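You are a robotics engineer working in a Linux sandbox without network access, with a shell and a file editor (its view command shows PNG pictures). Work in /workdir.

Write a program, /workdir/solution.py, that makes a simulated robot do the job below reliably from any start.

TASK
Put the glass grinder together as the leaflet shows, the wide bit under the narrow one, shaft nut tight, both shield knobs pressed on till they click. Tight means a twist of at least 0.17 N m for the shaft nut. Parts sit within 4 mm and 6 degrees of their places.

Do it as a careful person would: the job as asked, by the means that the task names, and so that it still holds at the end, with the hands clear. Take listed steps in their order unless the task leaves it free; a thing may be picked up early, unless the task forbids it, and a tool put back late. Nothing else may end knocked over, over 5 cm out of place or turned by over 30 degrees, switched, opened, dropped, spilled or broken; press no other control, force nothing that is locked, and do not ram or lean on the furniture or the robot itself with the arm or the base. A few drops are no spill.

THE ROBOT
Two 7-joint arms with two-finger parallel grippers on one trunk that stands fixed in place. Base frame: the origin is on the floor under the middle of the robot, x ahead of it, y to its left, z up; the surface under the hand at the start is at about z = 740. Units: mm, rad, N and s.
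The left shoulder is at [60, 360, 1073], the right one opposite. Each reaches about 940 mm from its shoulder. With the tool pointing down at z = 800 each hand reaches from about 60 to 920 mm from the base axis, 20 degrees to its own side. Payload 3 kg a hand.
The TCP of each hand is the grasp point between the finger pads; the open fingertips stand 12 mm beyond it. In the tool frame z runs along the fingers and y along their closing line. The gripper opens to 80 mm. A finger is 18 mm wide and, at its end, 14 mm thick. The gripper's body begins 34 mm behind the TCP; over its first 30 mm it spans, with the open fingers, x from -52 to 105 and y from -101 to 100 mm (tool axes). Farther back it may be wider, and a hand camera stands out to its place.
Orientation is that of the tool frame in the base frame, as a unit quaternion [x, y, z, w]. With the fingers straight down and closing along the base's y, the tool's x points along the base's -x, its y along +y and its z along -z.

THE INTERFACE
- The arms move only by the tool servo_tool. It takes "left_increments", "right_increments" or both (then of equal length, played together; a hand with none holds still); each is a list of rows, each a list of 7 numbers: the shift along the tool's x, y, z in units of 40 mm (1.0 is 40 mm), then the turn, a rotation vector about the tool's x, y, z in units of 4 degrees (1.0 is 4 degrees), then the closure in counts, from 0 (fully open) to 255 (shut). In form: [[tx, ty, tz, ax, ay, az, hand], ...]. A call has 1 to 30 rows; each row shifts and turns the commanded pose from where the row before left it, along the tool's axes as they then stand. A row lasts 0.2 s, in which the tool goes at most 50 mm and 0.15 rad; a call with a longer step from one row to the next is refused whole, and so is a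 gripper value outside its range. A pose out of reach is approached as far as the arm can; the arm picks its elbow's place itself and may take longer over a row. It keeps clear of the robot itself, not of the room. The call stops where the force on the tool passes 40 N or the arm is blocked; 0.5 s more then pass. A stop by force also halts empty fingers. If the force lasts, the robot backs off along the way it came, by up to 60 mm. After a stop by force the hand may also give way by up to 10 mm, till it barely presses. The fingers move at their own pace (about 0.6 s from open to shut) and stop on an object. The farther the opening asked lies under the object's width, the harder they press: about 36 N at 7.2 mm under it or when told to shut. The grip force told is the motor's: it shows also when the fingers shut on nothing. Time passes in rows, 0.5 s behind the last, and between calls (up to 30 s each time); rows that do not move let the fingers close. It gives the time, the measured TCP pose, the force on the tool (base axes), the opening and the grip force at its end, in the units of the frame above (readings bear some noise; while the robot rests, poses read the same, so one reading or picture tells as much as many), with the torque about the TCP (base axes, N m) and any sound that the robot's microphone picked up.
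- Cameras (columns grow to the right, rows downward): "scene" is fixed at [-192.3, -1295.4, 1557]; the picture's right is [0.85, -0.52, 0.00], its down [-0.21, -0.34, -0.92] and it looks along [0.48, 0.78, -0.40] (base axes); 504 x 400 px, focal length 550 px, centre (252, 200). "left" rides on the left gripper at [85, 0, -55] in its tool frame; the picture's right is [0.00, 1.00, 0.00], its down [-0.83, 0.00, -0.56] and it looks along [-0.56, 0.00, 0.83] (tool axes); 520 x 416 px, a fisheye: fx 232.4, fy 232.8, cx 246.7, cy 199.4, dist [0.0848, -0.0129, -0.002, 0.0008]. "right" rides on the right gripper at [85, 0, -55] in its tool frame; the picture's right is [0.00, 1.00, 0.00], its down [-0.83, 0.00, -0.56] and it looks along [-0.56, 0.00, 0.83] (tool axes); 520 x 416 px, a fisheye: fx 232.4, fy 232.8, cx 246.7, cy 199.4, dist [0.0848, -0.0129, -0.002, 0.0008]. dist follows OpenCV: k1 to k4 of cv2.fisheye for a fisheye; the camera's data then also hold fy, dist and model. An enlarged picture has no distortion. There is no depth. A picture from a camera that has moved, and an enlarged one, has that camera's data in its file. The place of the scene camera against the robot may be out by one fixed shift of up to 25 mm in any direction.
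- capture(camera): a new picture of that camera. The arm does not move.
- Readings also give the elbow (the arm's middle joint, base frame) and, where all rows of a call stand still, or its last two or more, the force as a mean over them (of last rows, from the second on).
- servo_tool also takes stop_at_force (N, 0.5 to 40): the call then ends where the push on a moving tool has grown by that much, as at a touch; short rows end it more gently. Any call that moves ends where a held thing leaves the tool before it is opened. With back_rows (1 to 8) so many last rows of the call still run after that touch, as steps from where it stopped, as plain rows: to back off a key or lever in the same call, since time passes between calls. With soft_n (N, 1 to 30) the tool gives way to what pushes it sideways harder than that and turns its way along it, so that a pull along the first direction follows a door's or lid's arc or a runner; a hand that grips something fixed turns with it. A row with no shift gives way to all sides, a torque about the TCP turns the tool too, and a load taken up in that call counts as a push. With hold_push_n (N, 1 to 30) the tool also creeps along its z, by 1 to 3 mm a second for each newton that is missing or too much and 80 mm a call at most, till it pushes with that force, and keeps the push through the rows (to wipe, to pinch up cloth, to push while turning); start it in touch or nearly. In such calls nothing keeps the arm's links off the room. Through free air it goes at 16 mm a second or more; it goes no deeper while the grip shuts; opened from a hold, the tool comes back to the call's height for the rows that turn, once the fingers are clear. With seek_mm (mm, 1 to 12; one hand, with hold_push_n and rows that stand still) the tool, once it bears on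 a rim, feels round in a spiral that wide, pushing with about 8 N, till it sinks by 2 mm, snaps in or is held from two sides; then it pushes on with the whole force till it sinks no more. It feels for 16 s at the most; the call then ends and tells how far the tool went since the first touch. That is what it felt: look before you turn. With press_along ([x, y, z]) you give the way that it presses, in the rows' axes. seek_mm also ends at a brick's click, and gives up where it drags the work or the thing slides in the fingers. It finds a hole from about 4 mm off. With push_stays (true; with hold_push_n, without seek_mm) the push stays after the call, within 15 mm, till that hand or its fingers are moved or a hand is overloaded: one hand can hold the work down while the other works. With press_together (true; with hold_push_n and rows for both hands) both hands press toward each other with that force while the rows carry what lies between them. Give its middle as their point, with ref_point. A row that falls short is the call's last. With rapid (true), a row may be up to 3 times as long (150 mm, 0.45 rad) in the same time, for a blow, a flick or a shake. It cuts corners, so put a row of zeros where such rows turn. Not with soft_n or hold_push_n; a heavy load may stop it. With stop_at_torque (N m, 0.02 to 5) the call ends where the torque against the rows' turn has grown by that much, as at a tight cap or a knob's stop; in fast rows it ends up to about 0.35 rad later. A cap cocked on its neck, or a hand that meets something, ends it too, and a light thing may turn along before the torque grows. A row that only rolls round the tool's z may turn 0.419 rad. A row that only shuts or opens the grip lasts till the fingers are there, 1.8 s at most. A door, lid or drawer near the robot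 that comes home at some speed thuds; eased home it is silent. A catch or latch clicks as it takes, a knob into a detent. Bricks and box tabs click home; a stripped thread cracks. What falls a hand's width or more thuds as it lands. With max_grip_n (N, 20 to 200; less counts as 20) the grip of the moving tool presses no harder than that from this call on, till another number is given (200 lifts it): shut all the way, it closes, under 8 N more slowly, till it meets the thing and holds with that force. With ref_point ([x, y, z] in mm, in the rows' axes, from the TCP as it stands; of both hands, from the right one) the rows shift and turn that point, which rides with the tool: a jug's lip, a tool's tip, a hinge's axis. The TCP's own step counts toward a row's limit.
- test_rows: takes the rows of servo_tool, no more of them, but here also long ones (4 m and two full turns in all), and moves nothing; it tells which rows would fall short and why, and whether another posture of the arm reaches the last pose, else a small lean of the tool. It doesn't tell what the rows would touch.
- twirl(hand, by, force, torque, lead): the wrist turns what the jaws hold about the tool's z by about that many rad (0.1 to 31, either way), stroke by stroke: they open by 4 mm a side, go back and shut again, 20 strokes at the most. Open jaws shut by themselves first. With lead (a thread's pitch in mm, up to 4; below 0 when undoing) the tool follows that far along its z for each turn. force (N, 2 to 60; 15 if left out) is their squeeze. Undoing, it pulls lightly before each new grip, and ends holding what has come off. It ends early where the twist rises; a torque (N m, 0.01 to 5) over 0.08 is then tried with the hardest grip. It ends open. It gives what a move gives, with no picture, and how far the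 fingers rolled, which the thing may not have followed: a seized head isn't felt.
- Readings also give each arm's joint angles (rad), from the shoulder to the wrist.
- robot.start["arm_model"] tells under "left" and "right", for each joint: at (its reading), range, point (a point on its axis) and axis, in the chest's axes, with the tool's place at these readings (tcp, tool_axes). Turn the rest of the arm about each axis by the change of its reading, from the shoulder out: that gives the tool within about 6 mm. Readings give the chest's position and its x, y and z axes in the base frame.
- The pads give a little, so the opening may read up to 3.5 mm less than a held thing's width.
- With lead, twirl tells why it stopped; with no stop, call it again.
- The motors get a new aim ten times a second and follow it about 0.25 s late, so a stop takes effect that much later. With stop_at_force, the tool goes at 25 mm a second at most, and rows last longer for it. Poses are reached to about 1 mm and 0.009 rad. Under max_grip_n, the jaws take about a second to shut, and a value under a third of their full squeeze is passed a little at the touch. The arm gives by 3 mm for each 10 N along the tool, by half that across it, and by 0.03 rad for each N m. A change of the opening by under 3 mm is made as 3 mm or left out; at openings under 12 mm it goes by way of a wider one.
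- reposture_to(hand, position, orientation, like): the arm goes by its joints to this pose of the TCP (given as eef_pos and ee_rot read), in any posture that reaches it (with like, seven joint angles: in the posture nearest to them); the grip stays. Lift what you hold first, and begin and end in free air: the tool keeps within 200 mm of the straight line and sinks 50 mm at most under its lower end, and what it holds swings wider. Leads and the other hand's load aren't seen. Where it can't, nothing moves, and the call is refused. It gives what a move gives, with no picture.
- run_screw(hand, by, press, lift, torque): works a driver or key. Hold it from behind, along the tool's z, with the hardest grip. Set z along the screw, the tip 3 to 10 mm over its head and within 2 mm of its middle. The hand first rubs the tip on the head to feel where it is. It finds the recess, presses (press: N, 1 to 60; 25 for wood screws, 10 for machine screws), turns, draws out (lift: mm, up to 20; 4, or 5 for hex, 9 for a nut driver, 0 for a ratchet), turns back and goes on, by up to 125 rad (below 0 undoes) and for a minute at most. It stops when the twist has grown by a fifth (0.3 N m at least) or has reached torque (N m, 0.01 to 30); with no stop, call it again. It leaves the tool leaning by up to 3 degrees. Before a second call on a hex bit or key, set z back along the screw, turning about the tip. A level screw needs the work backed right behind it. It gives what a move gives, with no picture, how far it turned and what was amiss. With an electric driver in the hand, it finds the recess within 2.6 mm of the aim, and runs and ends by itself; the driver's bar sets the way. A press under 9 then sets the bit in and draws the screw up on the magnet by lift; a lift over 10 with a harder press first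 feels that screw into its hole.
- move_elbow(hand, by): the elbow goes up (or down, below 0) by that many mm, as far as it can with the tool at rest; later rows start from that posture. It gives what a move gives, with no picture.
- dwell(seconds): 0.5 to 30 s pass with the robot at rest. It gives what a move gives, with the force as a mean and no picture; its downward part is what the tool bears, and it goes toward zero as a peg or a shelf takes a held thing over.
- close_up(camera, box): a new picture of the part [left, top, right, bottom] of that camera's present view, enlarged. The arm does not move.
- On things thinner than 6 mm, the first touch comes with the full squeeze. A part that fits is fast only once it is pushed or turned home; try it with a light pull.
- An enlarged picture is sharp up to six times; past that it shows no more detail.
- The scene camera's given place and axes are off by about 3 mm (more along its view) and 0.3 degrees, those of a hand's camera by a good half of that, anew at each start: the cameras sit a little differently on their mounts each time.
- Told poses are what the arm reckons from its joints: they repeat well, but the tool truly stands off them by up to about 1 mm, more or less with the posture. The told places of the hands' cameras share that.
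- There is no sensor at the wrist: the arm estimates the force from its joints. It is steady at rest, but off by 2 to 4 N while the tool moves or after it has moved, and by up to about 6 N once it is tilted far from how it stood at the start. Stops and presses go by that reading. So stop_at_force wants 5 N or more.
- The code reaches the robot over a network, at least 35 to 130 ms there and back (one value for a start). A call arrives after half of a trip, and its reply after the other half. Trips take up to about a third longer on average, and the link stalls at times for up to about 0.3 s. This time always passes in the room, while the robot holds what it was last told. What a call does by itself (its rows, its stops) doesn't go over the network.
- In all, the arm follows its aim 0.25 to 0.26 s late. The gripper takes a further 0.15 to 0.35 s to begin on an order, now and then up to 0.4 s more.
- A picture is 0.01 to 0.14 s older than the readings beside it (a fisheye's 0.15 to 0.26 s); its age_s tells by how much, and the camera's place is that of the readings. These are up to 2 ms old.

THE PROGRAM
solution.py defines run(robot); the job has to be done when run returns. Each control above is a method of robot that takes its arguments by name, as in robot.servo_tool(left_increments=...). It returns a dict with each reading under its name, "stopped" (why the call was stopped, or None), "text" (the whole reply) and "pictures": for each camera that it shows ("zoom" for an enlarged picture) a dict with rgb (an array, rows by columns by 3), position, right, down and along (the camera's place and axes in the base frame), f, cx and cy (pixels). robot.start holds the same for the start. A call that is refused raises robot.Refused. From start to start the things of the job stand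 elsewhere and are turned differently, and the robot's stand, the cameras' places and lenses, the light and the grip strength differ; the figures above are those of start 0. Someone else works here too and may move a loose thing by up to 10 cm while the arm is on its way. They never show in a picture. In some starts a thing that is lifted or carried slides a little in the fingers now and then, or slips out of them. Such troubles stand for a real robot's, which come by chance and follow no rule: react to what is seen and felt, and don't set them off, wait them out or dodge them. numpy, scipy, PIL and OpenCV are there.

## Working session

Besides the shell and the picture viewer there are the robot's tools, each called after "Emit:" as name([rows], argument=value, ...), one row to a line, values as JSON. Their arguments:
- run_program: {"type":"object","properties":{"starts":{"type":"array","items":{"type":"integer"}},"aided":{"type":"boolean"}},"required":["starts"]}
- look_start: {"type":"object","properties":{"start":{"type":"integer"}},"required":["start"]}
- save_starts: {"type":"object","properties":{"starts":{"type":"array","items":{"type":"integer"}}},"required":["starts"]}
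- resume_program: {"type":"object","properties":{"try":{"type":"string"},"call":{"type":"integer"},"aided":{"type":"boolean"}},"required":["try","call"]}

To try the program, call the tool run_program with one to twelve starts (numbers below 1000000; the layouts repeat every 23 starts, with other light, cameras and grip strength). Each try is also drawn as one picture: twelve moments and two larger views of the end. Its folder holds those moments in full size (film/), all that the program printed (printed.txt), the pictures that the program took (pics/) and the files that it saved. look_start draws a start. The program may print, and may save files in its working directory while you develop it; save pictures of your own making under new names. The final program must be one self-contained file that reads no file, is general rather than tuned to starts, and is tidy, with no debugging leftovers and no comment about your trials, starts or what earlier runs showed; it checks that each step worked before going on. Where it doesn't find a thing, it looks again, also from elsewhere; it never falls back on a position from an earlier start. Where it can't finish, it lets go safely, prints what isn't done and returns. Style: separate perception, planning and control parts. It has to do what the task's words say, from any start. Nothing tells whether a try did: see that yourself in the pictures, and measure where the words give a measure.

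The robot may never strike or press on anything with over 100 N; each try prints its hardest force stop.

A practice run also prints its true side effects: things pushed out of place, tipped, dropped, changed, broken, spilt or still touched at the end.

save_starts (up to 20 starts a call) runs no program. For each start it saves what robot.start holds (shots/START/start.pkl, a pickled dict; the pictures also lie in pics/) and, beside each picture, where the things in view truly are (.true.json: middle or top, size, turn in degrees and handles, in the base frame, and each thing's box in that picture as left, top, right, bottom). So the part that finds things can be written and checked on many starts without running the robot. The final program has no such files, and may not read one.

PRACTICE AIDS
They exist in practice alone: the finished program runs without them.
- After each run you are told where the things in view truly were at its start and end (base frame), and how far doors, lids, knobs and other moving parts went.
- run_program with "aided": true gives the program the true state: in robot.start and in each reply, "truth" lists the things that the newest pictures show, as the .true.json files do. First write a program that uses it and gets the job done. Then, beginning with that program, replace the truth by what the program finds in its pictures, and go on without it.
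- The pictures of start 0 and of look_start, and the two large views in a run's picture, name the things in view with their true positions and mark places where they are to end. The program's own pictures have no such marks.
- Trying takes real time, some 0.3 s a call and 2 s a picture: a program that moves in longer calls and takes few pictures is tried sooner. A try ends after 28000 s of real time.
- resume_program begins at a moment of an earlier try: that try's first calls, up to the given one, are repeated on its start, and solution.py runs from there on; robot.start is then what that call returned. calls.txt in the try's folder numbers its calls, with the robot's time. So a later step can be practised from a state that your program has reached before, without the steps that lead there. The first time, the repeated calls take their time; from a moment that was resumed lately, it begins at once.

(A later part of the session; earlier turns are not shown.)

```bash
cd /workdir/dev; ls ../runs | tail -12; cat lg.sh; W=200 ./lg.sh 048_start48 50 112
```

```text
s19
s2
s20
s21
s22
s3
s4
s5
s6
s7
s8
s9
#!/bin/sh
# lg.sh run from-pattern [to-pattern]
sed -n "/${2:-survey done}/,${3:+/$3/}${3:-\$}p" /workdir/runs/$1/log.txt 2>/dev/null >/tmp/lg.txt || true
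if [ -n "$3" ]; then sed -n "/$2/,/$3/p" /workdir/runs/$1/log.txt > /tmp/lg.txt; fi
grep -v '   grip' /tmp/lg.txt | sed 's/stops so far: [0-9]*, the hardest at [0-9]* N|*//' | grep -Ev "servo_tool (left|right) \{('stop_at_force': [0-9.]*)?\} .* w [0-9.]* [0-9.]* *$" | sed "s/'press_along': \[[^]]*\]//; s/servo_tool//; s/tr(yaw [^)]*)//; s/; the commanded pose.*//; s/the force on the tool changed by as much as was asked/force/; s/stopped in row \([0-9]*\) ([a-z]* hand)/stop \1/; s/the [a-z]* tool went since the first touch/went/; s/it sank and bears again, or is held from two sides/sank/; s/{'stop_at_force': \([0-9.]*\)}/f\1/; s/'hold_push_n'/push/; s/ 0\.[01]s$//; s/   */ /g; s/\[ /[/g" | cut -c1-${W:-250}
[27 c90 t113] housing housing [648.7 250.1 816. ] yaw -91.4 tilt 0.1 err [-0.3 0.1 1. ] 
[30 c100 t128] group board d [-0. -0. 0.2 -0. 0. 0. ] s 0.78 [27, 28, 29]
[30 c100 t128] near shield post [675.4 -79.1 818. ] yaw -0.4 tilt 0.1 err [0.4 0.9 0. ] d [-0.1 -0. -0.8 0.1 -0. -0.4] s 0.67 [27, 28, 29]
[30 c100 t128] near shield post [675.5 -133.9 818. ] yaw -0.0 tilt 0.1 err [0.5 1.1 -0. ] d [0. 0.1 -0.9 0.1 -0.1 -0.1] s 0.68 [27, 28, 29]
[30 c100 t128] load shield post [675.4 -79.1 818. ] yaw -0.4 tilt 0.1 err [0.4 0.9 0. ] 
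[30 c100 t128] load shield post [675.5 -133.9 818. ] yaw -0.0 tilt 0.1 err [0.5 1.1 -0. ] 
[33 c114 t161] group rack d [-0.1 -0.3 0.1 0.1 0. -0.1] s 0.67 [30, 31, 32]
[33 c114 t161] near wide guard [897.1 -127.6 795. ] yaw -3.7 tilt 1.8 err [0.1 0.4 1. ] d [0.1 1.5 0.3 -1.9 0.2 0. ] s 0.87 [30, 31, 32]
[33 c114 t161] near narrow guard [899.9 -82.4 795.1] yaw -3.3 tilt 2.2 err [-0.1 0.6 1.1] d [-0.1 1.9 0.3 -2.3 -0.1 0.5] s 0.84 [30, 31, 32]
[33 c114 t161] near narrow guard [902.8 -37.7 795.3] yaw -3.7 tilt 2.5 err [-0.2 0.3 1.3] d [-0.1 1.7 0.3 -2.7 -0.1 0.1] s 0.86 [30, 31, 32]
[33 c114 t161] load wide guard [897.1 -127.6 795. ] yaw -3.7 tilt 1.8 err [0.1 0.4 1. ] 
[33 c114 t161] load narrow guard [899.9 -82.4 795.1] yaw -3.3 tilt 2.2 err [-0.1 0.6 1.1] 
[33 c114 t161] load narrow guard [902.8 -37.7 795.3] yaw -3.7 tilt 2.5 err [-0.2 0.3 1.3] 
[35 c122 t176] examine water tray [533.4 495.4 755.9] yaw 153.7 tilt 0.1 err [0.4 0.4 0.9] score 0.81 0.4s
[37 c128 t185] examine work grid [716.8 532.1 749.8] yaw 6.1 tilt 0.2 err [-0.2 0.1 1.8] score 0.84 0.4s
[39 c136 t197] examine work grid [897. 616.7 749.3] yaw 120.4 tilt 0.3 err [0. 0.7 1.3] score 0.87 0.5s
[41 c142 t208] examine eye shield [659. 721.9 751.3] yaw 151.0 tilt 0.2 err [-0. -0.1 1.3] score 0.85 0.3s
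[43 c150 t223] refit fence [733.4 -208.3 752.5] yaw -1.0 tilt 0.9 err [0.4 0.7 0.5] d [0. 0.1 -0.1 0.7 0. 0. ] s 0.93 [41, 42]
[43 c150 t223] refit fence [733.4 -208.4 760.5] yaw -1.0 tilt 179.1 err [0.4 0.6 8.5] d [0. 0. -0.1 0.7 0. 0. ] s 0.70 [41, 42]
[43 c150 t223] refit fence [733.6 -203.1 755.7] yaw -2.9 tilt 106.7 err [0.6 5.9 3.7] d [0.1 1.3 -0.9 16.4 -3.3 -1.5] s 0.34 [41, 42]
[43 c150 t223] refit fence [733.8 -209.6 751.8] yaw -0.9 tilt 76.8 err [0.8 -0.6 -0.2] d [0.5 2.8 -4.8 13. -0.1 0. ] s 0.38 [41, 42]
[43 c150 t223] examine fence [733.4 -208.4 752.6] yaw -1.0 tilt 0.3 err [0.4 0.6 0.6] score 0.92 0.5s
[45 c161 t246] examine shaft seal [799.9 170.2 744.7] yaw -34.7 tilt 0.1 err [-0.1 0.2 0.7] score 0.73 0.3s
[47 c170 t265] examine filler block [729.3 -165.5 753.1] yaw 143.8 tilt 0.1 err [0.3 0.5 1.1] score 0.98 0.3s
[49 c177 t277] examine wick sponge [486.1 -146.6 761.5] yaw 61.1 tilt 0.0 err [0.1 0.4 0.5] score 0.99 0.3s
[51 c183 t286] examine wide bit [485.9 219.6 753.1] yaw 20.9 tilt 0.2 err [-0.1 0.6 1.1] score 0.83 0.2s
[53 c189 t295] examine narrow bit [591.3 96.4 748.1] yaw 97.3 tilt 89.9 err [0.3 0.4 0.1] score 0.81 0.2s
[55 c196 t304] examine shaft nut [393. 107.7 746.5] yaw -0.1 tilt 0.2 score 0.80 0.2s
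[57 c203 t317] examine shield knob [719.1 42.7 748.4] yaw 3.9 tilt 0.1 score 0.88 0.3s
[59 c210 t327] examine shield knob [656.2 9.4 762. ] yaw -1.4 tilt 0.1 score 0.87 0.3s
[59 c210 t327] survey done cpu 14 real 174
[59 c210 t327] ===== clear
[59 c210 t327] route shaft seal [800. 170. 745.] None 3.6s
[59 c210 t327] route shaft seal [800. 170. 745.] None 2.9s
[59 c210 t327] room for shaft seal ('housing', array([-28.3 , 9.95, 0. ]), []) 18.4s
[60 c216 t367] near housing [648.9 249.7 815.3] yaw -91.4 tilt 0.0 err [-0.1 -0.3 0.3] d [0.2 -0.3 -0.7 -0.1 0. -0. ] s 0.73 [59]
[63 c238 t401] group housing d [0. -0. 0. 0. 0. 0.] err [0.1 0.2 1.3] s 0.57 [60, 61, 62]
[63 c238 t401] housing housing [623.1 258.2 816.3] yaw -89.5 tilt 0.1 err [0.1 0.2 1.3] 
[63 c238 t401] route shaft seal [800. 170. 745.] ('4.2', 'left', '[799. 170. 756.] yaw -170 lean 15', 'rest [382. -27. 758.] yaw 140 lean 3') 0.5s
[64 c242 t406] near shaft seal [799.6 169.8 744.7] yaw -34.6 tilt 0.1 err [22.6 -45.2 0.7] d [-0.3 -0.3 -0. -0. 0. 0.1] s 0.03 [63]
[64 c242 t406] MISHAP the shaft seal is not where it was
[64 c243 t408] ===== clear
[66 c250 t420] examine shaft seal [808.3 183.7 751.4] yaw 37.7 tilt 90.0 err [31.3 -31.3 7.4] score 0.03 1.2s
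[70 c263 t441] examine shaft seal [777.3 215.3 743.8] yaw -0.0 tilt 0.2 err [0.3 0.3 -0.2] score 0.79 1.0s
[70 c263 t441] route shaft seal [777. 215. 744.] None 3.8s
[70 c263 t441] route shaft seal [777. 215. 744.] None 3.9s
[70 c263 t441] room for shaft seal ('housing', array([28.62, -9. , 0. ]), []) 12.2s
[71 c268 t469] near housing [623.2 258. 815.3] yaw -89.5 tilt 0.1 err [0.2 -0. 0.3] d [0.2 -0.2 -1.1 -0.1 -0. -0.1] s 0.79 [70]
[71 c274 t477] left f38.0 [622.6, 256.7, 860.5] F [-2.0, 2.0, -0.3] w 7.9 41.7 stop 4: the force on the tool passed its limit at 40 N (the readings are from after the stop)
[74 c285 t493] group housing d [0. -0. -0. 0. -0. 0.] err [0.2 0.3 0.9] s 0.67 [71, 72, 73]
[74 c285 t493] housing housing [627.2 256.3 815.9] yaw -89.0 tilt 0.1 err [0.2 0.3 0.9] 
[74 c285 t493] route shaft seal [777. 215. 744.] None 3.9s
[74 c285 t493] MISHAP no hand can move the shaft seal
[74 c285 t493] ===== clear
[74 c285 t493] route shaft seal [777. 215. 744.] None 4.1s
[74 c285 t493] route shaft seal [777. 215. 744.] None 4.1s
[74 c285 t493] room for shaft seal ('housing', array([28.69, -8.77, 0. ]), []) 12.6s
[75 c290 t525] near housing [627.2 256.4 815. ] yaw -89.0 tilt 0.2 err [0.2 0.4 -0. ] d [-0. 0.1 -0.9 0.1 -0. -0. ] s 0.71 [74]
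[75 c301 t537] left f38.0 [628.2, 254.8, 859.4] F [0.3, 0.1, 1.1] w 7.9 40.6 stop 5: the force on the tool passed its limit at 40 N (the readings are from after the stop)
[78 c312 t554] group housing d [-0. -0. 0. 0. -0. 0.] err [0.3 -0.1 0.9] s 0.68 [75, 76, 77]
[78 c312 t554] housing housing [633.3 254.9 815.9] yaw -88.8 tilt 0.1 err [0.3 -0.1 0.9] 
[78 c312 t554] route shaft seal [777. 215. 744.] None 4.5s
[78 c312 t554] MISHAP no hand can move the shaft seal
[78 c312 t554] ===== clear
[78 c312 t554] route shaft seal [777. 215. 744.] None 4.7s
[78 c312 t554] route shaft seal [777. 215. 744.] None 4.6s
[78 c312 t554] room for shaft seal ('housing', array([24.64, -17.12, 0. ]), []) 11.6s
[80 c318 t586] near housing [633. 254.6 815.1] yaw -88.8 tilt 0.0 err [-0. -0.4 0.1] d [-0.3 -0.3 -0.9 -0.1 0. 0. ] s 0.74 [78, 79]
[80 c324 t595] left f38.0 [641.0, 247.5, 858.4] F [-1.1, 0.1, 0.9] w 8.0 40.9 stop 7: the force on the tool passed its limit at 40 N (the readings are from after the stop)
[83 c335 t612] group housing d [0. 0. 0. 0. 0. -0.] err [0.1 0.4 0.8] s 0.68 [80, 81, 82]
[83 c335 t612] housing housing [645.1 247.4 815.8] yaw -88.3 tilt 0.1 err [0.1 0.4 0.8] 
[83 c335 t612] route shaft seal [777. 215. 744.] ('5.6', 'left', '[774. 215. 756.] yaw -0 lean 15', 'rest [379. -29. 756.] yaw 80 lean 15') 0.3s
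[84 c340 t620] near shaft seal [777.4 215.5 744. ] yaw 0.0 tilt 0.2 err [0.4 0.5 0. ] d [0.1 0.2 0.3 0. -0.1 0. ] s 0.85 [83]
[85 c349 t630] held shaft seal d(tool) [0. 0. -0.7 0.1 -1.8 -0. ] err [0.3 0.4 0.5] [84]
[85 c349 t630] route shaft seal [777. 215. 791.] ('2.7', 'left', '[773. 215. 803.] yaw -0 lean 15', 'rest [377. -24. 756.] yaw -20 lean 17')
[85 c350 t635] left {} [376.4, -24.3, 881.6] F [0.2, -0.6, -0.2] w 21.0 0.0 heard: thud|stop 20: the held thing left the tool
[85 c353 t638] MISHAP the shaft seal is not in the fingers
[85 c354 t640] ===== clear
[87 c362 t651] examine shaft seal [343.3 -7.4 749.9] yaw 80.3 tilt 75.3 err [-433.7 -222.4 -41.1] score 0.19 1.0s
[91 c377 t678] examine shaft seal [338.4 -9.9 744.2] yaw 13.0 tilt 0.3 err [-438.6 -224.9 -46.8] score 0.81 0.5s
[91 c377 t678] route shield knob [719. 43. 748.] None 8.1s
[91 c377 t678] route shield knob [719. 43. 748.] None 7.1s
[91 c377 t678] room for shield knob ('housing', array([-28.25, -10.11, 0. ]), []) 30.9s
[92 c384 t720] near housing [644.8 247.5 815.1] yaw -88.3 tilt 0.2 err [-0.2 0.5 0.1] d [-0.4 0. -0.7 0.1 0. 0. ] s 0.70 [91]
[95 c403 t749] group housing d [-0. 0. 0. 0. -0. -0.] err [-24.9 -6.6 0.9] s 0.67 [92, 93, 94]
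[95 c403 t749] housing housing [620.1 240.4 815.9] yaw -88.9 tilt 0.1 err [-24.9 -6.6 0.9] 
[95 c403 t749] route shield knob [719. 43. 748.] ('6.0', 'left', '[725. 41. 760.] yaw 169 lean 0', 'rest [386. -222. 759.] yaw 160 lean 0') 1.8s
[96 c408 t758] near shield knob [719.1 42.5 748. ] yaw 3.9 tilt 0.1 d [0. -0.1 -0.3 0. 0. 0. ] s 0.96 [95]
[97 c422 t773] held shield knob d(tool) [-0.2 0. 0.3 0. 0. -0.1] [96]
[97 c422 t773] route shield knob [718. 42. 794.] ('2.0', 'left', '[724. 41. 806.] yaw 169 lean 0', 'rest [385. -224. 759.] yaw 140 lean 0')
[98 c427 t781] held shield knob d(tool) [-0.1 -0. 0.1 0.1 -0.1 -0. ] [97]
[98 c435 t791] lowered, left 0.5
[100 c443 t801] examine shield knob [379.7 -220.1 748. ] yaw -31.6 tilt 0.0 score 0.94 0.2s
[101 c450 t815] near housing [620.2 240.4 815. ] yaw -88.9 tilt 0.2 err [-24.8 -6.6 -0. ] d [0.1 -0.1 -1. -0.2 -0.1 -0. ] s 0.72 [100]
[101 c456 t824] left f38.0 [625.4, 241.1, 859.9] F [-0.1, 0.5, -1.0] w 7.9 41.0 stop 6: the force on the tool passed its limit at 40 N (the readings are from after the stop)
[104 c468 t845] group housing d [-0. -0. 0. 0. -0. 0.] err [-14.9 -4.9 0.8] s 0.68 [101, 102, 103]
[104 c468 t845] housing housing [630.1 242.1 815.8] yaw -88.9 tilt 0.1 err [-14.9 -4.9 0.8] 
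[105 c473 t852] near housing [629.8 242.7 815.1] yaw -88.8 tilt 0.1 err [-15.2 -4.3 0.1] d [-0.3 0.5 -0.8 0. 0. 0. ] s 0.66 [104]
[105 c484 t864] left f38.0 [627.1, 243.8, 872.6] F [0.2, 1.1, -1.4] w 7.8 41.5 stop 4: force
[108 c495 t882] group housing d [-0. -0. 0. 0. -0. -0.] err [-12.9 -3.8 0.9] s 0.67 [105, 106, 107]
[108 c495 t882] housing housing [632.1 243.2 815.9] yaw -89.0 tilt 0.0 err [-12.9 -3.8 0.9] 
[110 c501 t889] near housing [631.7 243. 815.2] yaw -89.0 tilt 0.1 err [-13.3 -4. 0.2] d [-0.4 -0.1 -0.7 0. 0. -0. ] s 0.83 [108, 109]
[113 c524 t920] group housing d [-0. 0. 0. 0. 0. -0.] err [-13.4 2. 0.8] s 0.63 [110, 111, 112]
[126 c601 t1022] housing housing [642.8 250.2 815.9] yaw -89.0 tilt 0.1 err [-2.2 3.2 0.9] 
[126 c601 t1022] ===== water tray state00_601.pkl cpu 194 real 818
[126 c601 t1022] route water tray [533. 495. 756.] ('1.1', 'left', '[468. 563. 762.] yaw 64 lean 15', 'direct [608. 161. 832.] yaw -179 lean 15') 1.4s
[127 c607 t1036] near water tray [533.5 495.7 755. ] yaw 153.7 tilt 0.2 err [0.5 0.7 0. ] d [0.1 0.3 -0.8 0.2 0. -0. ] s 0.87 [126]
[129 c617 t1047] held water tray d(tool) [-0.2 0. 0.3 -0.2 0. -0.2] err [0.4 0.5 46.8] [127, 128] 0.2s
[129 c617 t1047] route water tray [533. 496. 802.] ('0.6', 'left', '[468. 563. 808.] yaw 64 lean 15', 'direct [608. 161. 832.] yaw -179 lean 15')
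[130 c623 t1063] group housing d [-0.6 -0.2 0.1 0. 0. 0. ] err [-2.9 3.2 0.1] s 0.58 [129]
[132 c625 t1063] held water tray d(tool) [0.1 0.1 0.1 -0.1 -0.1 0.1] err [105.3 -245.2 166.7] [130, 131] 0.2s
[134 c630 t1069] held water tray d(tool) [-0.1 -0. -0.1 0. 0. -0.1] err [103.7 -245.6 90.1] [132, 133]
[134 c630 t1069] group housing d [0.1 0.1 0.1 0. 0. -0. ] err [-2.8 3.3 0.1] s 0.35 [129, 132, 133]
[134 c636 t1077] left f7.0 [607.4, 160.9, 830.8] F [0.6, -0.7, -1.1] w 2.7 40.8 stop 9: force
[134 c636 t1077] lowered, left 0.1
[136 c643 t1085] SEATED [0.4 0.2] s 0.80 TRUE off [-107. 248. -70.] tilt 0 [134, 135]
[136 c643 t1085] ===== shaft seal state01_643.pkl cpu 196 real 878
[136 c643 t1085] route shaft seal [338. -10. 744.] ('2.2', 'left', '[338. -10. 754.] yaw 178 lean 0', 'direct [637. 250. 863.] yaw -149 lean 0') 0.3s
[137 c648 t1093] near shaft seal [339.2 -10.3 744.6] yaw 13.1 tilt 0.0 err [-437.8 -225.3 -46.4] d [0.9 -0.4 0.3 0. 0.2 0.1] s 0.84 [136]
[138 c662 t1108] held shaft seal d(tool) [0.2 0. 0.1 0. -0.8 -0. ] err [0.6 -0.1 0.1] [137]
[138 c662 t1108] route shaft seal [340. -10. 791.] ('0.1', 'left', '[339. -10. 800.] yaw 178 lean 0', 'direct [637. 250. 863.] yaw -134 lean 1')
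[139 c666 t1114] group housing d [-0. -0.4 0.2 0. 0. -0. ] err [-0.8 -0.1 0.2] s 0.82 [138]
[140 c667 t1114] held shaft seal d(tool) [-0.1 -0. 0.2 -0.1 -0.3 -0. ] err [-0.2 0.5 0.1] [139]
[141 c671 t1118] held shaft seal d(tool) [-0.1 -0. 0.1 -0.1 -0.3 0. ] err [0.7 0.1 -0.2] [140]
[141 c671 t1118] group housing d [0. 0. -0.1 0. 0. -0. ] err [-0.8 -0.1 -0.1] s 0.73 [138, 140]
[141 c680 t1128] left f7.0 [637.5, 250.2, 901.5] F [0.4, -0.3, -3.5] w 22.1 41.0 stop 3: force
[159 c786 t1300] route wick sponge [486. -147. 762.] ('1.1', 'left', '[489. -148. 773.] yaw -29 lean 15', 'direct [663. 250. 847.] yaw 1 lean 15') 0.4s
[160 c790 t1306] near wick sponge [486.3 -146.8 761.4] yaw 60.7 tilt 0.1 err [0.3 0.2 0.4] d [0.2 -0.2 -0.1 0. -0.1 -0.4] s 1.00 [159]
[161 c804 t1320] held wick sponge d(tool) [-0.7 0.1 1.1 -0.2 1.2 -0.2] err [0.4 -0.5 -0.4] [160]
[161 c804 t1320] route wick sponge [486. -148. 808.] ('0.3', 'left', '[488. -149. 821.] yaw -29 lean 15', 'direct [662. 250. 848.] yaw 1 lean 14')
[163 c809 t1328] group housing d [0.2 0.3 0.2 0.1 -0.1 -0.1] err [-0.5 0.3 0.2] s 0.83 [161, 162]
[164 c810 t1328] held wick sponge d(tool) [-0.3 0. 0.2 -0. 0. -0. ] err [0.9 0.2 -0.3] [163]
[165 c814 t1332] held wick sponge d(tool) [-0. -0. 0.1 -0.1 0.1 -0. ] err [1.1 0.4 -0.1] [164]
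[165 c814 t1332] group housing d [-0.1 -0.2 0.3 0.1 -0.1 0. ] err [-0.4 0.2 0.3] s 0.76 [161, 162, 164]
[165 c814 t1332] refit water tray [637.3 250.2 825.5] yaw -89.0 tilt 0.3 err [0.3 0.2 0.5] d [-0. 0.2 0.2 -0. -0.2 -0. ] s 0.75 [161, 162, 164]
[165 c819 t1339] lowered, left -1.1
[167 c826 t1350] SEATED [0.7 0.3] s 0.88 TRUE off [-1. 1. 0.] tilt 0 [165, 166]
[167 c826 t1350] ===== wide bit state04_826.pkl cpu 209 real 1120
[167 c826 t1350] route wide bit [486. 220. 753.] ('2.2', 'left', '[486. 220. 768.] yaw -9 lean 0', 'direct [637. 250. 861.] yaw -179 lean 0') 2.4s
[168 c831 t1360] near wide bit [485.5 219.3 753.8] yaw 21.1 tilt 0.3 err [-0.5 0.3 1.8] d [-0.4 -0.2 0.8 -0. -0.1 0.2] s 0.88 [167]
[169 c842 t1373] held wide bit d(tool) [-0.1 0. 0.7 0. -0.1 0. ] err [-0.8 0.1 0.9] [168]
[169 c842 t1373] route wide bit [485. 219. 800.] ('0.3', 'left', '[485. 219. 816.] yaw -9 lean 0', 'direct [637. 250. 862.] yaw 1 lean 0')
< truncated lines 160-180 >
...93. 108. 747.] ('1.1', 'left', '[393. 108. 755.] yaw -105 lean 0', 'direct [638. 250. 893.] yaw -119 lean 0') 0.3s
[182 c915 t1482] near shaft nut [393.5 107.8 746.7] yaw -0.4 tilt 0.2 d [0.5 0.1 0.2 0.1 -0.1 -0.3] s 0.82 [181]
[183 c926 t1494] held shaft nut d(tool) [-0.5 0. 0.2 0.1 0.7 -0. ] [182]
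[183 c926 t1494] route shaft nut [393. 107. 793.] ('0.1', 'left', '[393. 108. 802.] yaw -105 lean 0', 'direct [638. 250. 893.] yaw -119 lean 1')
[184 c929 t1498] group housing d [-0.1 0. 0.1 -0. -0. 0. ] err [-0.5 -0.1 0.1] s 0.83 [183]
[185 c930 t1498] held shaft nut d(tool) [-0.1 -0. 0.1 0.2 0.2 -0. ] [184]
[186 c934 t1502] held shaft nut d(tool) [-0.1 0. 0. -0.1 -0. -0. ] [185]
[186 c934 t1502] group housing d [0. 0. -0. 0. -0. 0.] err [-0.4 -0.1 -0. ] s 0.74 [183, 185]
[186 c942 t1511] left f7.0 [638.2, 250.9, 901.4] F [0.9, -1.0, 1.6] w 22.5 41.2 stop 6: force
[186 c942 t1511] lowered, left 0.3
[186 c943 t1574] twirl left {'hand': 'left', 'by': 31, 'force': 15, 'torque': 0.25, 'lead': 1.25} [637.7, 249.3, 898.5] F [-0.1, -0.9, -0.4] w 35.7 0.0 fingers rolled: 17.802|strokes: 7
[186 c944 t1637] twirl left {'hand': 'left', 'by': 31, 'force': 15, 'torque': 0.25, 'lead': 1.25} [637.8, 250.0, 896.8] F [-0.6, 0.4, 0.3] w 35.7 0.1 fingers rolled: 15.708|strokes: 6
[186 c945 t1673] twirl left {'hand': 'left', 'by': 31, 'force': 15, 'torque': 0.25, 'lead': 1.25} [637.5, 250.6, 895.2] F [-0.7, -0.5, -0.4] w 35.9 0.1 fingers rolled: 4.346|strokes: 4|stopped: the tw
[188 c952 t1682] SEATED [0.2 0.2] s 0.79 [186, 187]
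[188 c952 t1682] ===== work grid state07_952.pkl cpu 216 real 1508
[188 c952 t1682] route work grid [717. 532. 750.] ('1.4', 'left', '[762. 506. 763.] yaw -84 lean 15', 'direct [666. 338. 855.] yaw 1 lean 15') 0.9s
[188 c952 t1682] route work grid [897. 617. 749.] ('2.8', 'left', '[841. 633. 762.] yaw 30 lean 15', 'direct [595. 337. 855.] yaw 1 lean 15') 0.3s
[189 c956 t1690] near work grid [717.2 531.5 749.1] yaw 6.1 tilt 0.5 err [0.2 -0.5 1.1] d [0.5 -0.6 -0.7 0. 0.3 -0. ] s 0.90 [188]
[191 c971 t1704] held work grid d(tool) [0.5 -0. -0.1 0.4 -0.1 -0. ] err [0.5 -0.4 0.7] [189, 190]
[191 c971 t1704] route work grid [718. 532. 796.] ('0.2', 'left', '[763. 506. 808.] yaw -84 lean 15', 'direct [667. 338. 855.] yaw 1 lean 15')
[192 c975 t1713] group housing d [-0. 0.7 0. 0.1 -0. -0. ] err [0.6 0.7 0. ] s 0.78 [191]
[194 c977 t1713] held work grid d(tool) [0. -0.1 0.1 0.3 -0.2 -0.1] err [0.3 0.4 -0.2] [192, 193]
[196 c982 t1718] held work grid d(tool) [0.1 0.2 -0.5 -0.1 -0.3 -0.1] err [0.2 0.3 0.2] [194, 195] 0.2s
[196 c982 t1718] group housing d [-0.1 -0.3 -0.2 0.1 -0. 0.1] err [0.6 0.4 -0.2] s 0.75 [191, 194, 195]
[196 c982 t1718] refit water tray [637.3 250.4 825. ] yaw -88.9 tilt 0.2 err [0.3 0.4 0. ] d [0. -0. 0. -0. -0. 0.] s 0.75 [191, 194, 195]
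[196 c985 t1723] lowered, left 0.5
[198 c992 t1732] SEATED [0.8 0.3] s 0.77 TRUE off [1. 0. -0.] tilt 0 [196, 197]
[198 c992 t1732] ===== work grid state08_992.pkl cpu 218 real 1557
[198 c992 t1732] route work grid [897. 617. 749.] ('2.7', 'left', '[849. 638. 762.] yaw -150 lean 30', 'direct [670. 163. 855.] yaw 1 lean 30') 0.3s
[199 c998 t1744] near work grid [896.8 616.1 749.1] yaw 120.3 tilt 0.5 err [-0.2 0.1 1.1] d [-0.2 -0.6 -0.2 -0.2 -0.1 -0.1] s 0.92 [198]
[200 c1011 t1758] held work grid d(tool) [-0. 0.1 0.2 0.2 -0.2 -0.1] err [-0.1 -0.2 0.2] [199]
[200 c1011 t1758] route work grid [897. 616. 796.] ('0.7', 'left', '[848. 637. 808.] yaw -149 lean 30', 'direct [670. 163. 855.] yaw 1 lean 30')
[201 c1016 t1772] group housing d [0.3 0. 0.1 0. -0. -0.1] err [0.9 0.6 0.1] s 0.78 [200]
[202 c1017 t1772] held work grid d(tool) [0. 0.1 -0.1 -0.3 -0.1 -0.1] err [0.3 0.4 0.3] [201]
[203 c1021 t1777] held work grid d(tool) [0. -0. -0.1 -0. 0. -0. ] err [0.2 0.4 0.8] [202]
[203 c1021 t1777] group housing d [-0.4 -0.3 0.5 -0. -0.1 -0. ] err [0.6 0.3 0.5] s 0.57 [200, 202]
[203 c1021 t1777] refit water tray [637.5 249.7 825.6] yaw -89.1 tilt 0.2 err [0.5 -0.3 0.6] d [0.2 -0.6 -0.1 -0. 0. -0.1] s 0.20 [200, 202]
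[203 c1029 t1786] lowered, left -0.5
[205 c1036 t1795] SEATED [0.5 0.3] s 0.85 TRUE off [0. 0. -0.] tilt 0 [203, 204]
[205 c1036 t1795] ===== fence state09_1036.pkl cpu 220 real 1617
[205 c1036 t1795] route fence [733. -208. 753.] ('1.6', 'right', '[770. -209. 765.] yaw 179 lean 0', 'direct [586. 212. 856.] yaw 91 lean 0') 1.6s
[206 c1042 t1810] near fence [732.6 -208.6 751.9] yaw -1.0 tilt 0.2 err [-0.4 0.4 -0.1] d [-0.7 -0.3 -0.7 -0. 0. -0. ] s 0.97 [205]
[206 c1042 t1810] refit fence [732.1 -208.7 751.3] yaw -1.0 tilt 0.5 err [-0.9 0.3 -0.7] d [-0.5 -0. -0.6 -0.2 0.4 0. ] s 0.98 [205]
[206 c1042 t1810] refit fence [732.2 -208.7 759.3] yaw -1.0 tilt 179.5 err [-0.8 0.3 7.3] d [-0.4 -0. -0.6 -0.2 0.3 0. ] s 0.69 [205]
[206 c1042 t1810] refit fence [733. -202.6 756.3] yaw -1.1 tilt 91.5 err [-0. 6.4 4.3] d [0.3 2. 0.3 1.4 2.2 -0.1] s 0.29 [205]
[206 c1042 t1810] refit fence [732.6 -210.8 755.9] yaw -1.0 tilt 90.4 err [-0.4 -1.8 3.9] d [0.1 1.9 0.1 -0.5 2.1 0. ] s 0.30 [205]
[207 c1053 t1823] held fence d(tool) [-0. 0. -0. 0.3 -0. -0.1] err [-0.6 -0.1 -0.5] [206]
[207 c1053 t1823] route fence [732. -208. 799.] ('0.8', 'right', '[769. -209. 811.] yaw 179 lean 0', 'direct [586. 212. 856.] yaw 91 lean 0')
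[208 c1057 t1831] group housing d [-0.4 -0.2 1.2 0.1 -0. -0.1] err [0.3 0. 1.2] s 0.62 [207]
[209 c1058 t1831] held fence d(tool) [-0. 0. -0. -0. 0. -0.1] err [-0.3 1.5 3.3] [208]
[210 c1062 t1845] held fence d(tool) [1.6 0. 1.9 -0. 4.5 -0. ] err [-0.4 -0.3 1.2] [209]
[210 c1062 t1845] MISHAP the fence has slid in the fingers
[210 c1063 t1847] route fence [586. 248. 920.] ('0.5', 'right', '[586. 213. 935.] yaw 91 lean 0', 'direct [586. 213. 855.] yaw 91 lean 5')
[211 c1066 t1850] group housing d [0. -0.3 1.3 0.2 -0.1 -0.1] err [0.3 -0.1 1.3] s 0.70 [210]
[212 c1067 t1850] held fence d(tool) [0. -0.2 0. 0.2 0. 0.2] err [-0.3 -0.5 0.5] [211]
[213 c1072 t1865] held fence d(tool) [0.4 0. -0.4 -0. -0.2 -0. ] err [-0.3 -0. 1.9] [212]
[214 c1076 t1868] held fence d(tool) [-0. 0.1 0. -0.1 0. -0.1] err [0.1 -0.3 1.2] [213]
[214 c1076 t1868] group housing d [0.4 -0. 0.8 0.1 -0.1 -0.1] err [0.8 0.1 0.8] s 0.61 [210, 213]
[214 c1076 t1868] refit work grid [637.3 295.2 843.6] yaw 91.0 tilt 0.2 err [0.3 0.2 1.6] d [0.4 0.1 0.3 0. -0. 0.2] s 0.47 [210, 213]
[214 c1076 t1868] refit work grid [638.3 204.7 843.5] yaw -89.2 tilt 0.2 err [0.3 -0.3 1.5] d [0.2 -0.4 0.3 0.1 -0. -0. ] s 0.69 [210, 213]
[214 c1081 t1875] lowered, left 0.5
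[216 c1089 t1886] SEATED [1.2 -0.2] s 0.92 TRUE off [1. 1. 0.] tilt 0 [214, 215]
[216 c1089 t1886] refit fence [586.2 250.5 843.4] yaw -89.0 tilt 0.8 err [0.2 0.5 0.4] d [0.1 0.1 -0.1 0. -0.7 -0. ] s 0.92 [214, 215]
[216 c1089 t1886] refit fence [586.1 250.4 851.5] yaw -89.0 tilt 179.3 err [0.1 0.4 8.5] d [0. 0.1 -0. 0. -0.6 0. ] s 0.68 [214, 215]
[216 c1089 t1886] refit fence [589.3 249.9 848.5] yaw -87.5 tilt 94.6 err [3.3 -0.1 5.5] d [-0.8 -0.5 1. 1.3 -4.5 1.4] s 0.54 [214, 215]
[216 c1089 t1886] refit fence [583.6 251.2 846.2] yaw -89.8 tilt 86.2 err [-2.4 1.2 3.2] d [1.5 0.9 -1.3 -0.4 -3.7 -0.8] s 0.35 [214, 215]
[216 c1089 t1886] ===== wide guard state10_1089.pkl cpu 223 real 1703
[216 c1089 t1886] route wide guard [897. -128. 795.] ('4.6', 'right', '[832. -123. 821.] yaw 177 lean 45', 'direct [729. 186. 880.] yaw -89 lean 45') 0.7s
[217 c1095 t1899] near wide guard [896.7 -127.7 794.8] yaw -3.8 tilt 1.7 err [-0.3 0.3 0.8] d [-0.4 -0. -0.2 0. 0. -0.1] s 0.96 [216]
[219 c1105 t1909] held wide guard d(tool) [-0. 0.1 0. -0. -0. 0.1] err [0.1 0.6 0.6] [217, 218]
[219 c1105 t1909] route wide guard [897. -128. 842.] ('2.1', 'right', '[832. -123. 868.] yaw 177 lean 45', 'direct [728. 186. 880.] yaw -89 lean 45')
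[220 c1111 t1927] group housing d [-0.3 -0.2 1.1 0. -0. -0. ] err [0.6 0.1 1.1] s 0.66 [219]
[222 c1113 t1927] held wide guard d(tool) [0. 0.1 -0. -0.1 0. -0. ] err [0. 0.1 0.7] [220, 221]
[223 c1117 t1934] held wide guard d(tool) [0. 0. -0.4 -0. -0. -0. ] err [0.2 -0.1 0.8] [222]
[250 c1286 t2214] held narrow guard d(tool) [-0. 0.1 -0. -0.1 -0. 0. ] err [0.3 0.7 2.3] [249]
[251 c1290 t2224] held narrow guard d(tool) [-0.2 0. 0.2 -0. -0.1 -0. ] err [0.4 0.8 1.9] [250]
[252 c1294 t2228] held narrow guard d(tool) [-0. 0. -0. 0. -0. -0.] err [-0.1 0.4 1.7] [251]
[252 c1294 t2228] group housing d [0.2 -0.2 1.4 0. 0. 0.1] err [0.7 0.2 1.4] s 0.69 [248, 251]
[252 c1302 t2237] lowered, left 0.4
[254 c1310 t2248] SEATED [2.4 -0.4] s 0.88 TRUE off [1. -3. -0.] tilt 4 [252, 253]
[254 c1310 t2248] ===== shield post state13_1310.pkl cpu 259 real 2105
[254 c1310 t2248] route shield post [675. -79. 818.] ('0.6', 'left', '[675. -79. 852.] yaw -60 lean 0', 'direct [636. 357. 909.] yaw -29 lean 0') 0.5s
[254 c1310 t2248] route shield post [676. -134. 818.] ('1.1', 'left', '[675. -133. 852.] yaw -60 lean 15', 'direct [636. 357. 909.] yaw -14 lean 15') 0.4s
[255 c1317 t2263] near shield post [675.1 -79.3 817.6] yaw -0.3 tilt 0.1 err [0.1 0.7 -0.4] d [-0.3 -0.2 -0.4 0. 0. 0.1] s 0.75 [254]
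[256 c1331 t2279] held shield post d(tool) [-0.7 -0.1 0.4 0.2 -0.6 0. ] err [0.5 0.2 -0.5] [255]
[256 c1331 t2279] route shield post [675. -80. 864.] ('0.1', 'left', '[675. -79. 899.] yaw -61 lean 0', 'direct [636. 357. 910.] yaw 16 lean 1')
[257 c1336 t2288] group housing d [0.1 0.8 0.5 0.1 -0.1 -0. ] err [0.8 1.1 0.5] s 0.74 [256]
[258 c1337 t2288] held shield post d(tool) [-0.2 0.1 0.1 -0.1 0.1 -0. ] err [1.1 0.8 -0.6] [257]
[259 c1341 t2292] held shield post d(tool) [-0.1 -0. 0.1 0. -0. -0. ] err [0.4 0.1 -1.1] [258]
[259 c1341 t2292] group housing d [-0. -0.7 0.1 0. -0. -0. ] err [0.8 0.5 0.1] s 0.66 [256, 258]
[259 c1347 t2300] lowered, left -0.8
[261 c1354 t2310] SEATED [0.6 -0.6] s 0.73 TRUE off [0. 0. 0.] tilt 0 [259, 260]
[261 c1354 t2310] ===== shield post state14_1354.pkl cpu 261 real 2154
[261 c1354 t2310] route shield post [676. -134. 818.] ('0.9', 'right', '[676. -133. 852.] yaw 60 lean 15', 'direct [639. 144. 908.] yaw 151 lean 15') 0.5s
[262 c1361 t2324] near shield post [675.3 -134.6 817.7] yaw 0.1 tilt 0.1 err [0.3 0.4 -0.3] d [-0.3 -0.7 -0.3 -0.1 0.1 0.2] s 0.74 [261]
[263 c1375 t2339] held shield post d(tool) [0. 0.1 -0.2 -0.1 -0.2 -0. ] err [0.2 0.4 -0.6] [262]
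[263 c1375 t2339] route shield post [675. -135. 864.] ('0.2', 'right', '[676. -134. 898.] yaw 60 lean 15', 'direct [638. 144. 908.] yaw 151 lean 15')
[264 c1379 t2348] group housing d [-0.2 -0.3 1.2 0.1 0. 0. ] err [0.7 0.2 1.2] s 0.66 [263]
[265 c1380 t2348] held shield post d(tool) [0.1 -0.2 -0. 0.2 0. 0.1] err [0.2 -0.2 -0.4] [264]
[266 c1384 t2352] held shield post d(tool) [-0.1 0. -0. 0. -0.1 0. ] err [0.3 0.6 -0.3] [265]
[266 c1384 t2352] group housing d [-0. 0.1 1.1 0.1 -0. 0. ] err [0.6 0.4 1.1] s 0.64 [263, 265]
[266 c1393 t2362] lowered, left -1.2
[268 c1400 t2374] SEATED [0.1 -0.8] s 0.71 TRUE off [1. 0. 0.] tilt 0 [266, 267]
[268 c1400 t2374] ===== eye shield state15_1400.pkl cpu 262 real 2204
[268 c1400 t2374] route eye shield [659. 722. 751.] ('0.3', 'left', '[659. 722. 760.] yaw -29 lean 0', 'direct [638. 250. 946.] yaw -89 lean 0') 0.6s
[269 c1407 t2389] near eye shield [659.1 721.7 750. ] yaw 151.0 tilt 0.2 err [0.1 -0.3 0. ] d [0.1 -0.2 -1.3 -0.3 -0.2 0. ] s 0.96 [268]
[271 c1417 t2399] held eye shield d(tool) [-0.1 0.1 -0.8 0. 0.2 -0.1] err [0.3 -0.2 -0.3] [269, 270]
[271 c1417 t2399] route eye shield [659. 722. 797.] ('0.0', 'left', '[659. 722. 804.] yaw -29 lean 0', 'direct [638. 250. 945.] yaw -89 lean 0')
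[272 c1421 t2408] group housing d [-0.1 -0.4 -0.2 -0.1 -0.1 0.1] err [0.6 0. -0.2] s 0.35 [271]
[274 c1423 t2408] held eye shield d(tool) [-0.2 0. 0.1 0. 0.1 -0. ] err [-0.3 0.3 -0. ] [272, 273]
[276 c1428 t2412] held eye shield d(tool) [0.1 0. -0. -0.1 -0.2 -0.1] err [0.3 -0.3 -0.1] [274, 275]
[276 c1428 t2412] group housing d [-0.2 0. -0.2 -0.1 -0.1 0. ] err [0.6 -0. -0.2] s 0.31 [271, 274, 275] 0.3s
[276 c1428 t2412] refit shield post [635.5 357. 873.6] yaw -89.0 tilt 0.2 err [-0.5 -0. -0.4] d [-0.1 0. -0. -0.1 0.1 -0. ] s 0.66 [271, 274, 275]
[276 c1428 t2412] refit shield post [639.4 143.8 874. ] yaw -89.0 tilt 0.7 err [0.4 0.8 -0. ] d [0.2 0.8 -0. -0.6 0. 0. ] s 0.16 [271, 274, 275]
[276 c1437 t2422] lowered, left -0.7
[278 c1444 t2431] SEATED [0.3 -1.3] s 0.82 TRUE off [-0. 0. -1.] tilt 0 [276, 277]
[278 c1444 t2431] ===== shield knob state16_1444.pkl cpu 265 real 2249
[278 c1444 t2431] route shield knob [656. 9. 762.] ('1.6', 'left', '[656. 9. 773.] yaw -91 lean 15', 'direct [636. 357. 948.] yaw 16 lean 15') 1.5s
[278 c1444 t2431] route shield knob [380. -220. 748.] ('0.9', 'left', '[380. -220. 757.] yaw -32 lean 0', 'direct [635. 357. 946.] yaw 31 lean 0') 0.3s
[279 c1449 t2441] near shield knob [379.8 -220.3 747.7] yaw -31.3 tilt 0.0 d [0.1 -0.3 -0.3 0. 0. 0.3] s 0.90 [278]
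[280 c1463 t2456] held shield knob d(tool) [0.1 0.1 -0.2 -0.1 -0.4 0. ] [279]
[280 c1463 t2456] route shield knob [380. -220. 795.] ('0.1', 'left', '[380. -220. 804.] yaw -31 lean 0', 'direct [636. 357. 946.] yaw 31 lean 0')
[281 c1467 t2464] group housing d [0.3 0.7 -0.4 0. -0.1 -0.1] err [1. 0.5 -0.4] s 0.77 [280]
[282 c1468 t2464] held shield knob d(tool) [0.1 -0.1 -0.1 0.1 -0.1 0. ] [281]
[283 c1472 t2469] held shield knob d(tool) [-0. 0. 0. -0. 0.1 -0. ] [282]
[283 c1472 t2469] group housing d [-0.2 -0.1 -0.5 -0. -0.1 -0. ] err [1. 0.5 -0.5] s 0.78 [280, 282]
[283 c1472 t2469] refit shield post [635.9 357.4 873.4] yaw -89.1 tilt 0.3 err [-0.1 0.4 -0.6] d [-0.3 -0. -0. 0. -0.2 0. ] s 0.40 [280, 282]
[283 c1476 t2474] lowered, left 1.5
[283 c1477 t2477] left {push: 30, } [638.7, 357.6, 945.9] F [-0.1, 0.3, 29.7] w 18.4 41.3 heard: snap
[285 c1485 t2488] SEATED [0.5 -0.4] s 0.82 [283, 284]
[285 c1485 t2488] ===== shield knob state17_1485.pkl cpu 267 real 2315
[285 c1485 t2488] route shield knob [656. 9. 762.] ('1.3', 'right', '[656. 9. 771.] yaw 89 lean 0', 'direct [639. 143. 946.] yaw 76 lean 0') 2.1s
[286 c1491 t2502] near shield knob [656. 9.7 762.2] yaw -1.2 tilt 0.1 d [-0.2 0.3 0.2 0. -0. 0.2] s 0.93 [285]
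[287 c1505 t2517] held shield knob d(tool) [0.1 -0. -0. 0.2 -0.3 0. ] [286]
[287 c1505 t2517] route shield knob [656. 9. 809.] ('0.4', 'right', '[656. 10. 818.] yaw 89 lean 0', 'direct [639. 144. 946.] yaw 136 lean 0')
[288 c1508 t2522] group housing d [-0.4 0.1 1. 0.1 0.1 -0. ] err [0.8 0.5 1. ] s 0.67 [287]
[289 c1509 t2522] held shield knob d(tool) [-0.1 -0. 0.1 0.1 0.2 0. ] [288]
[290 c1513 t2526] held shield knob d(tool) [-0. 0. 0. 0. 0.1 -0. ] [289]
[290 c1513 t2526] group housing d [-0. 0. 0.5 -0. 0.1 0. ] err [0.6 0.6 0.5] s 0.65 [287, 289]
[290 c1513 t2526] refit shield post [639.7 143.1 874.4] yaw -89.1 tilt 0.5 err [0.7 0.1 0.4] d [0.3 -0.5 -0.1 0.5 0.1 -0. ] s 0.51 [287, 289]
[290 c1522 t2536] lowered, left 0.5
[290 c1523 t2539] right {push: 30, } [641.3, 144.2, 946.1] F [-0.2, -2.7, 29.8] w 18.7 41.6 heard: snap
[292 c1531 t2550] SEATED [0.6 0.5] s 0.88 [290, 291]
[292 c1533 t2556] not done: []
[292 c1533 t2556] END cpu 270 real 2382 mem 265
```

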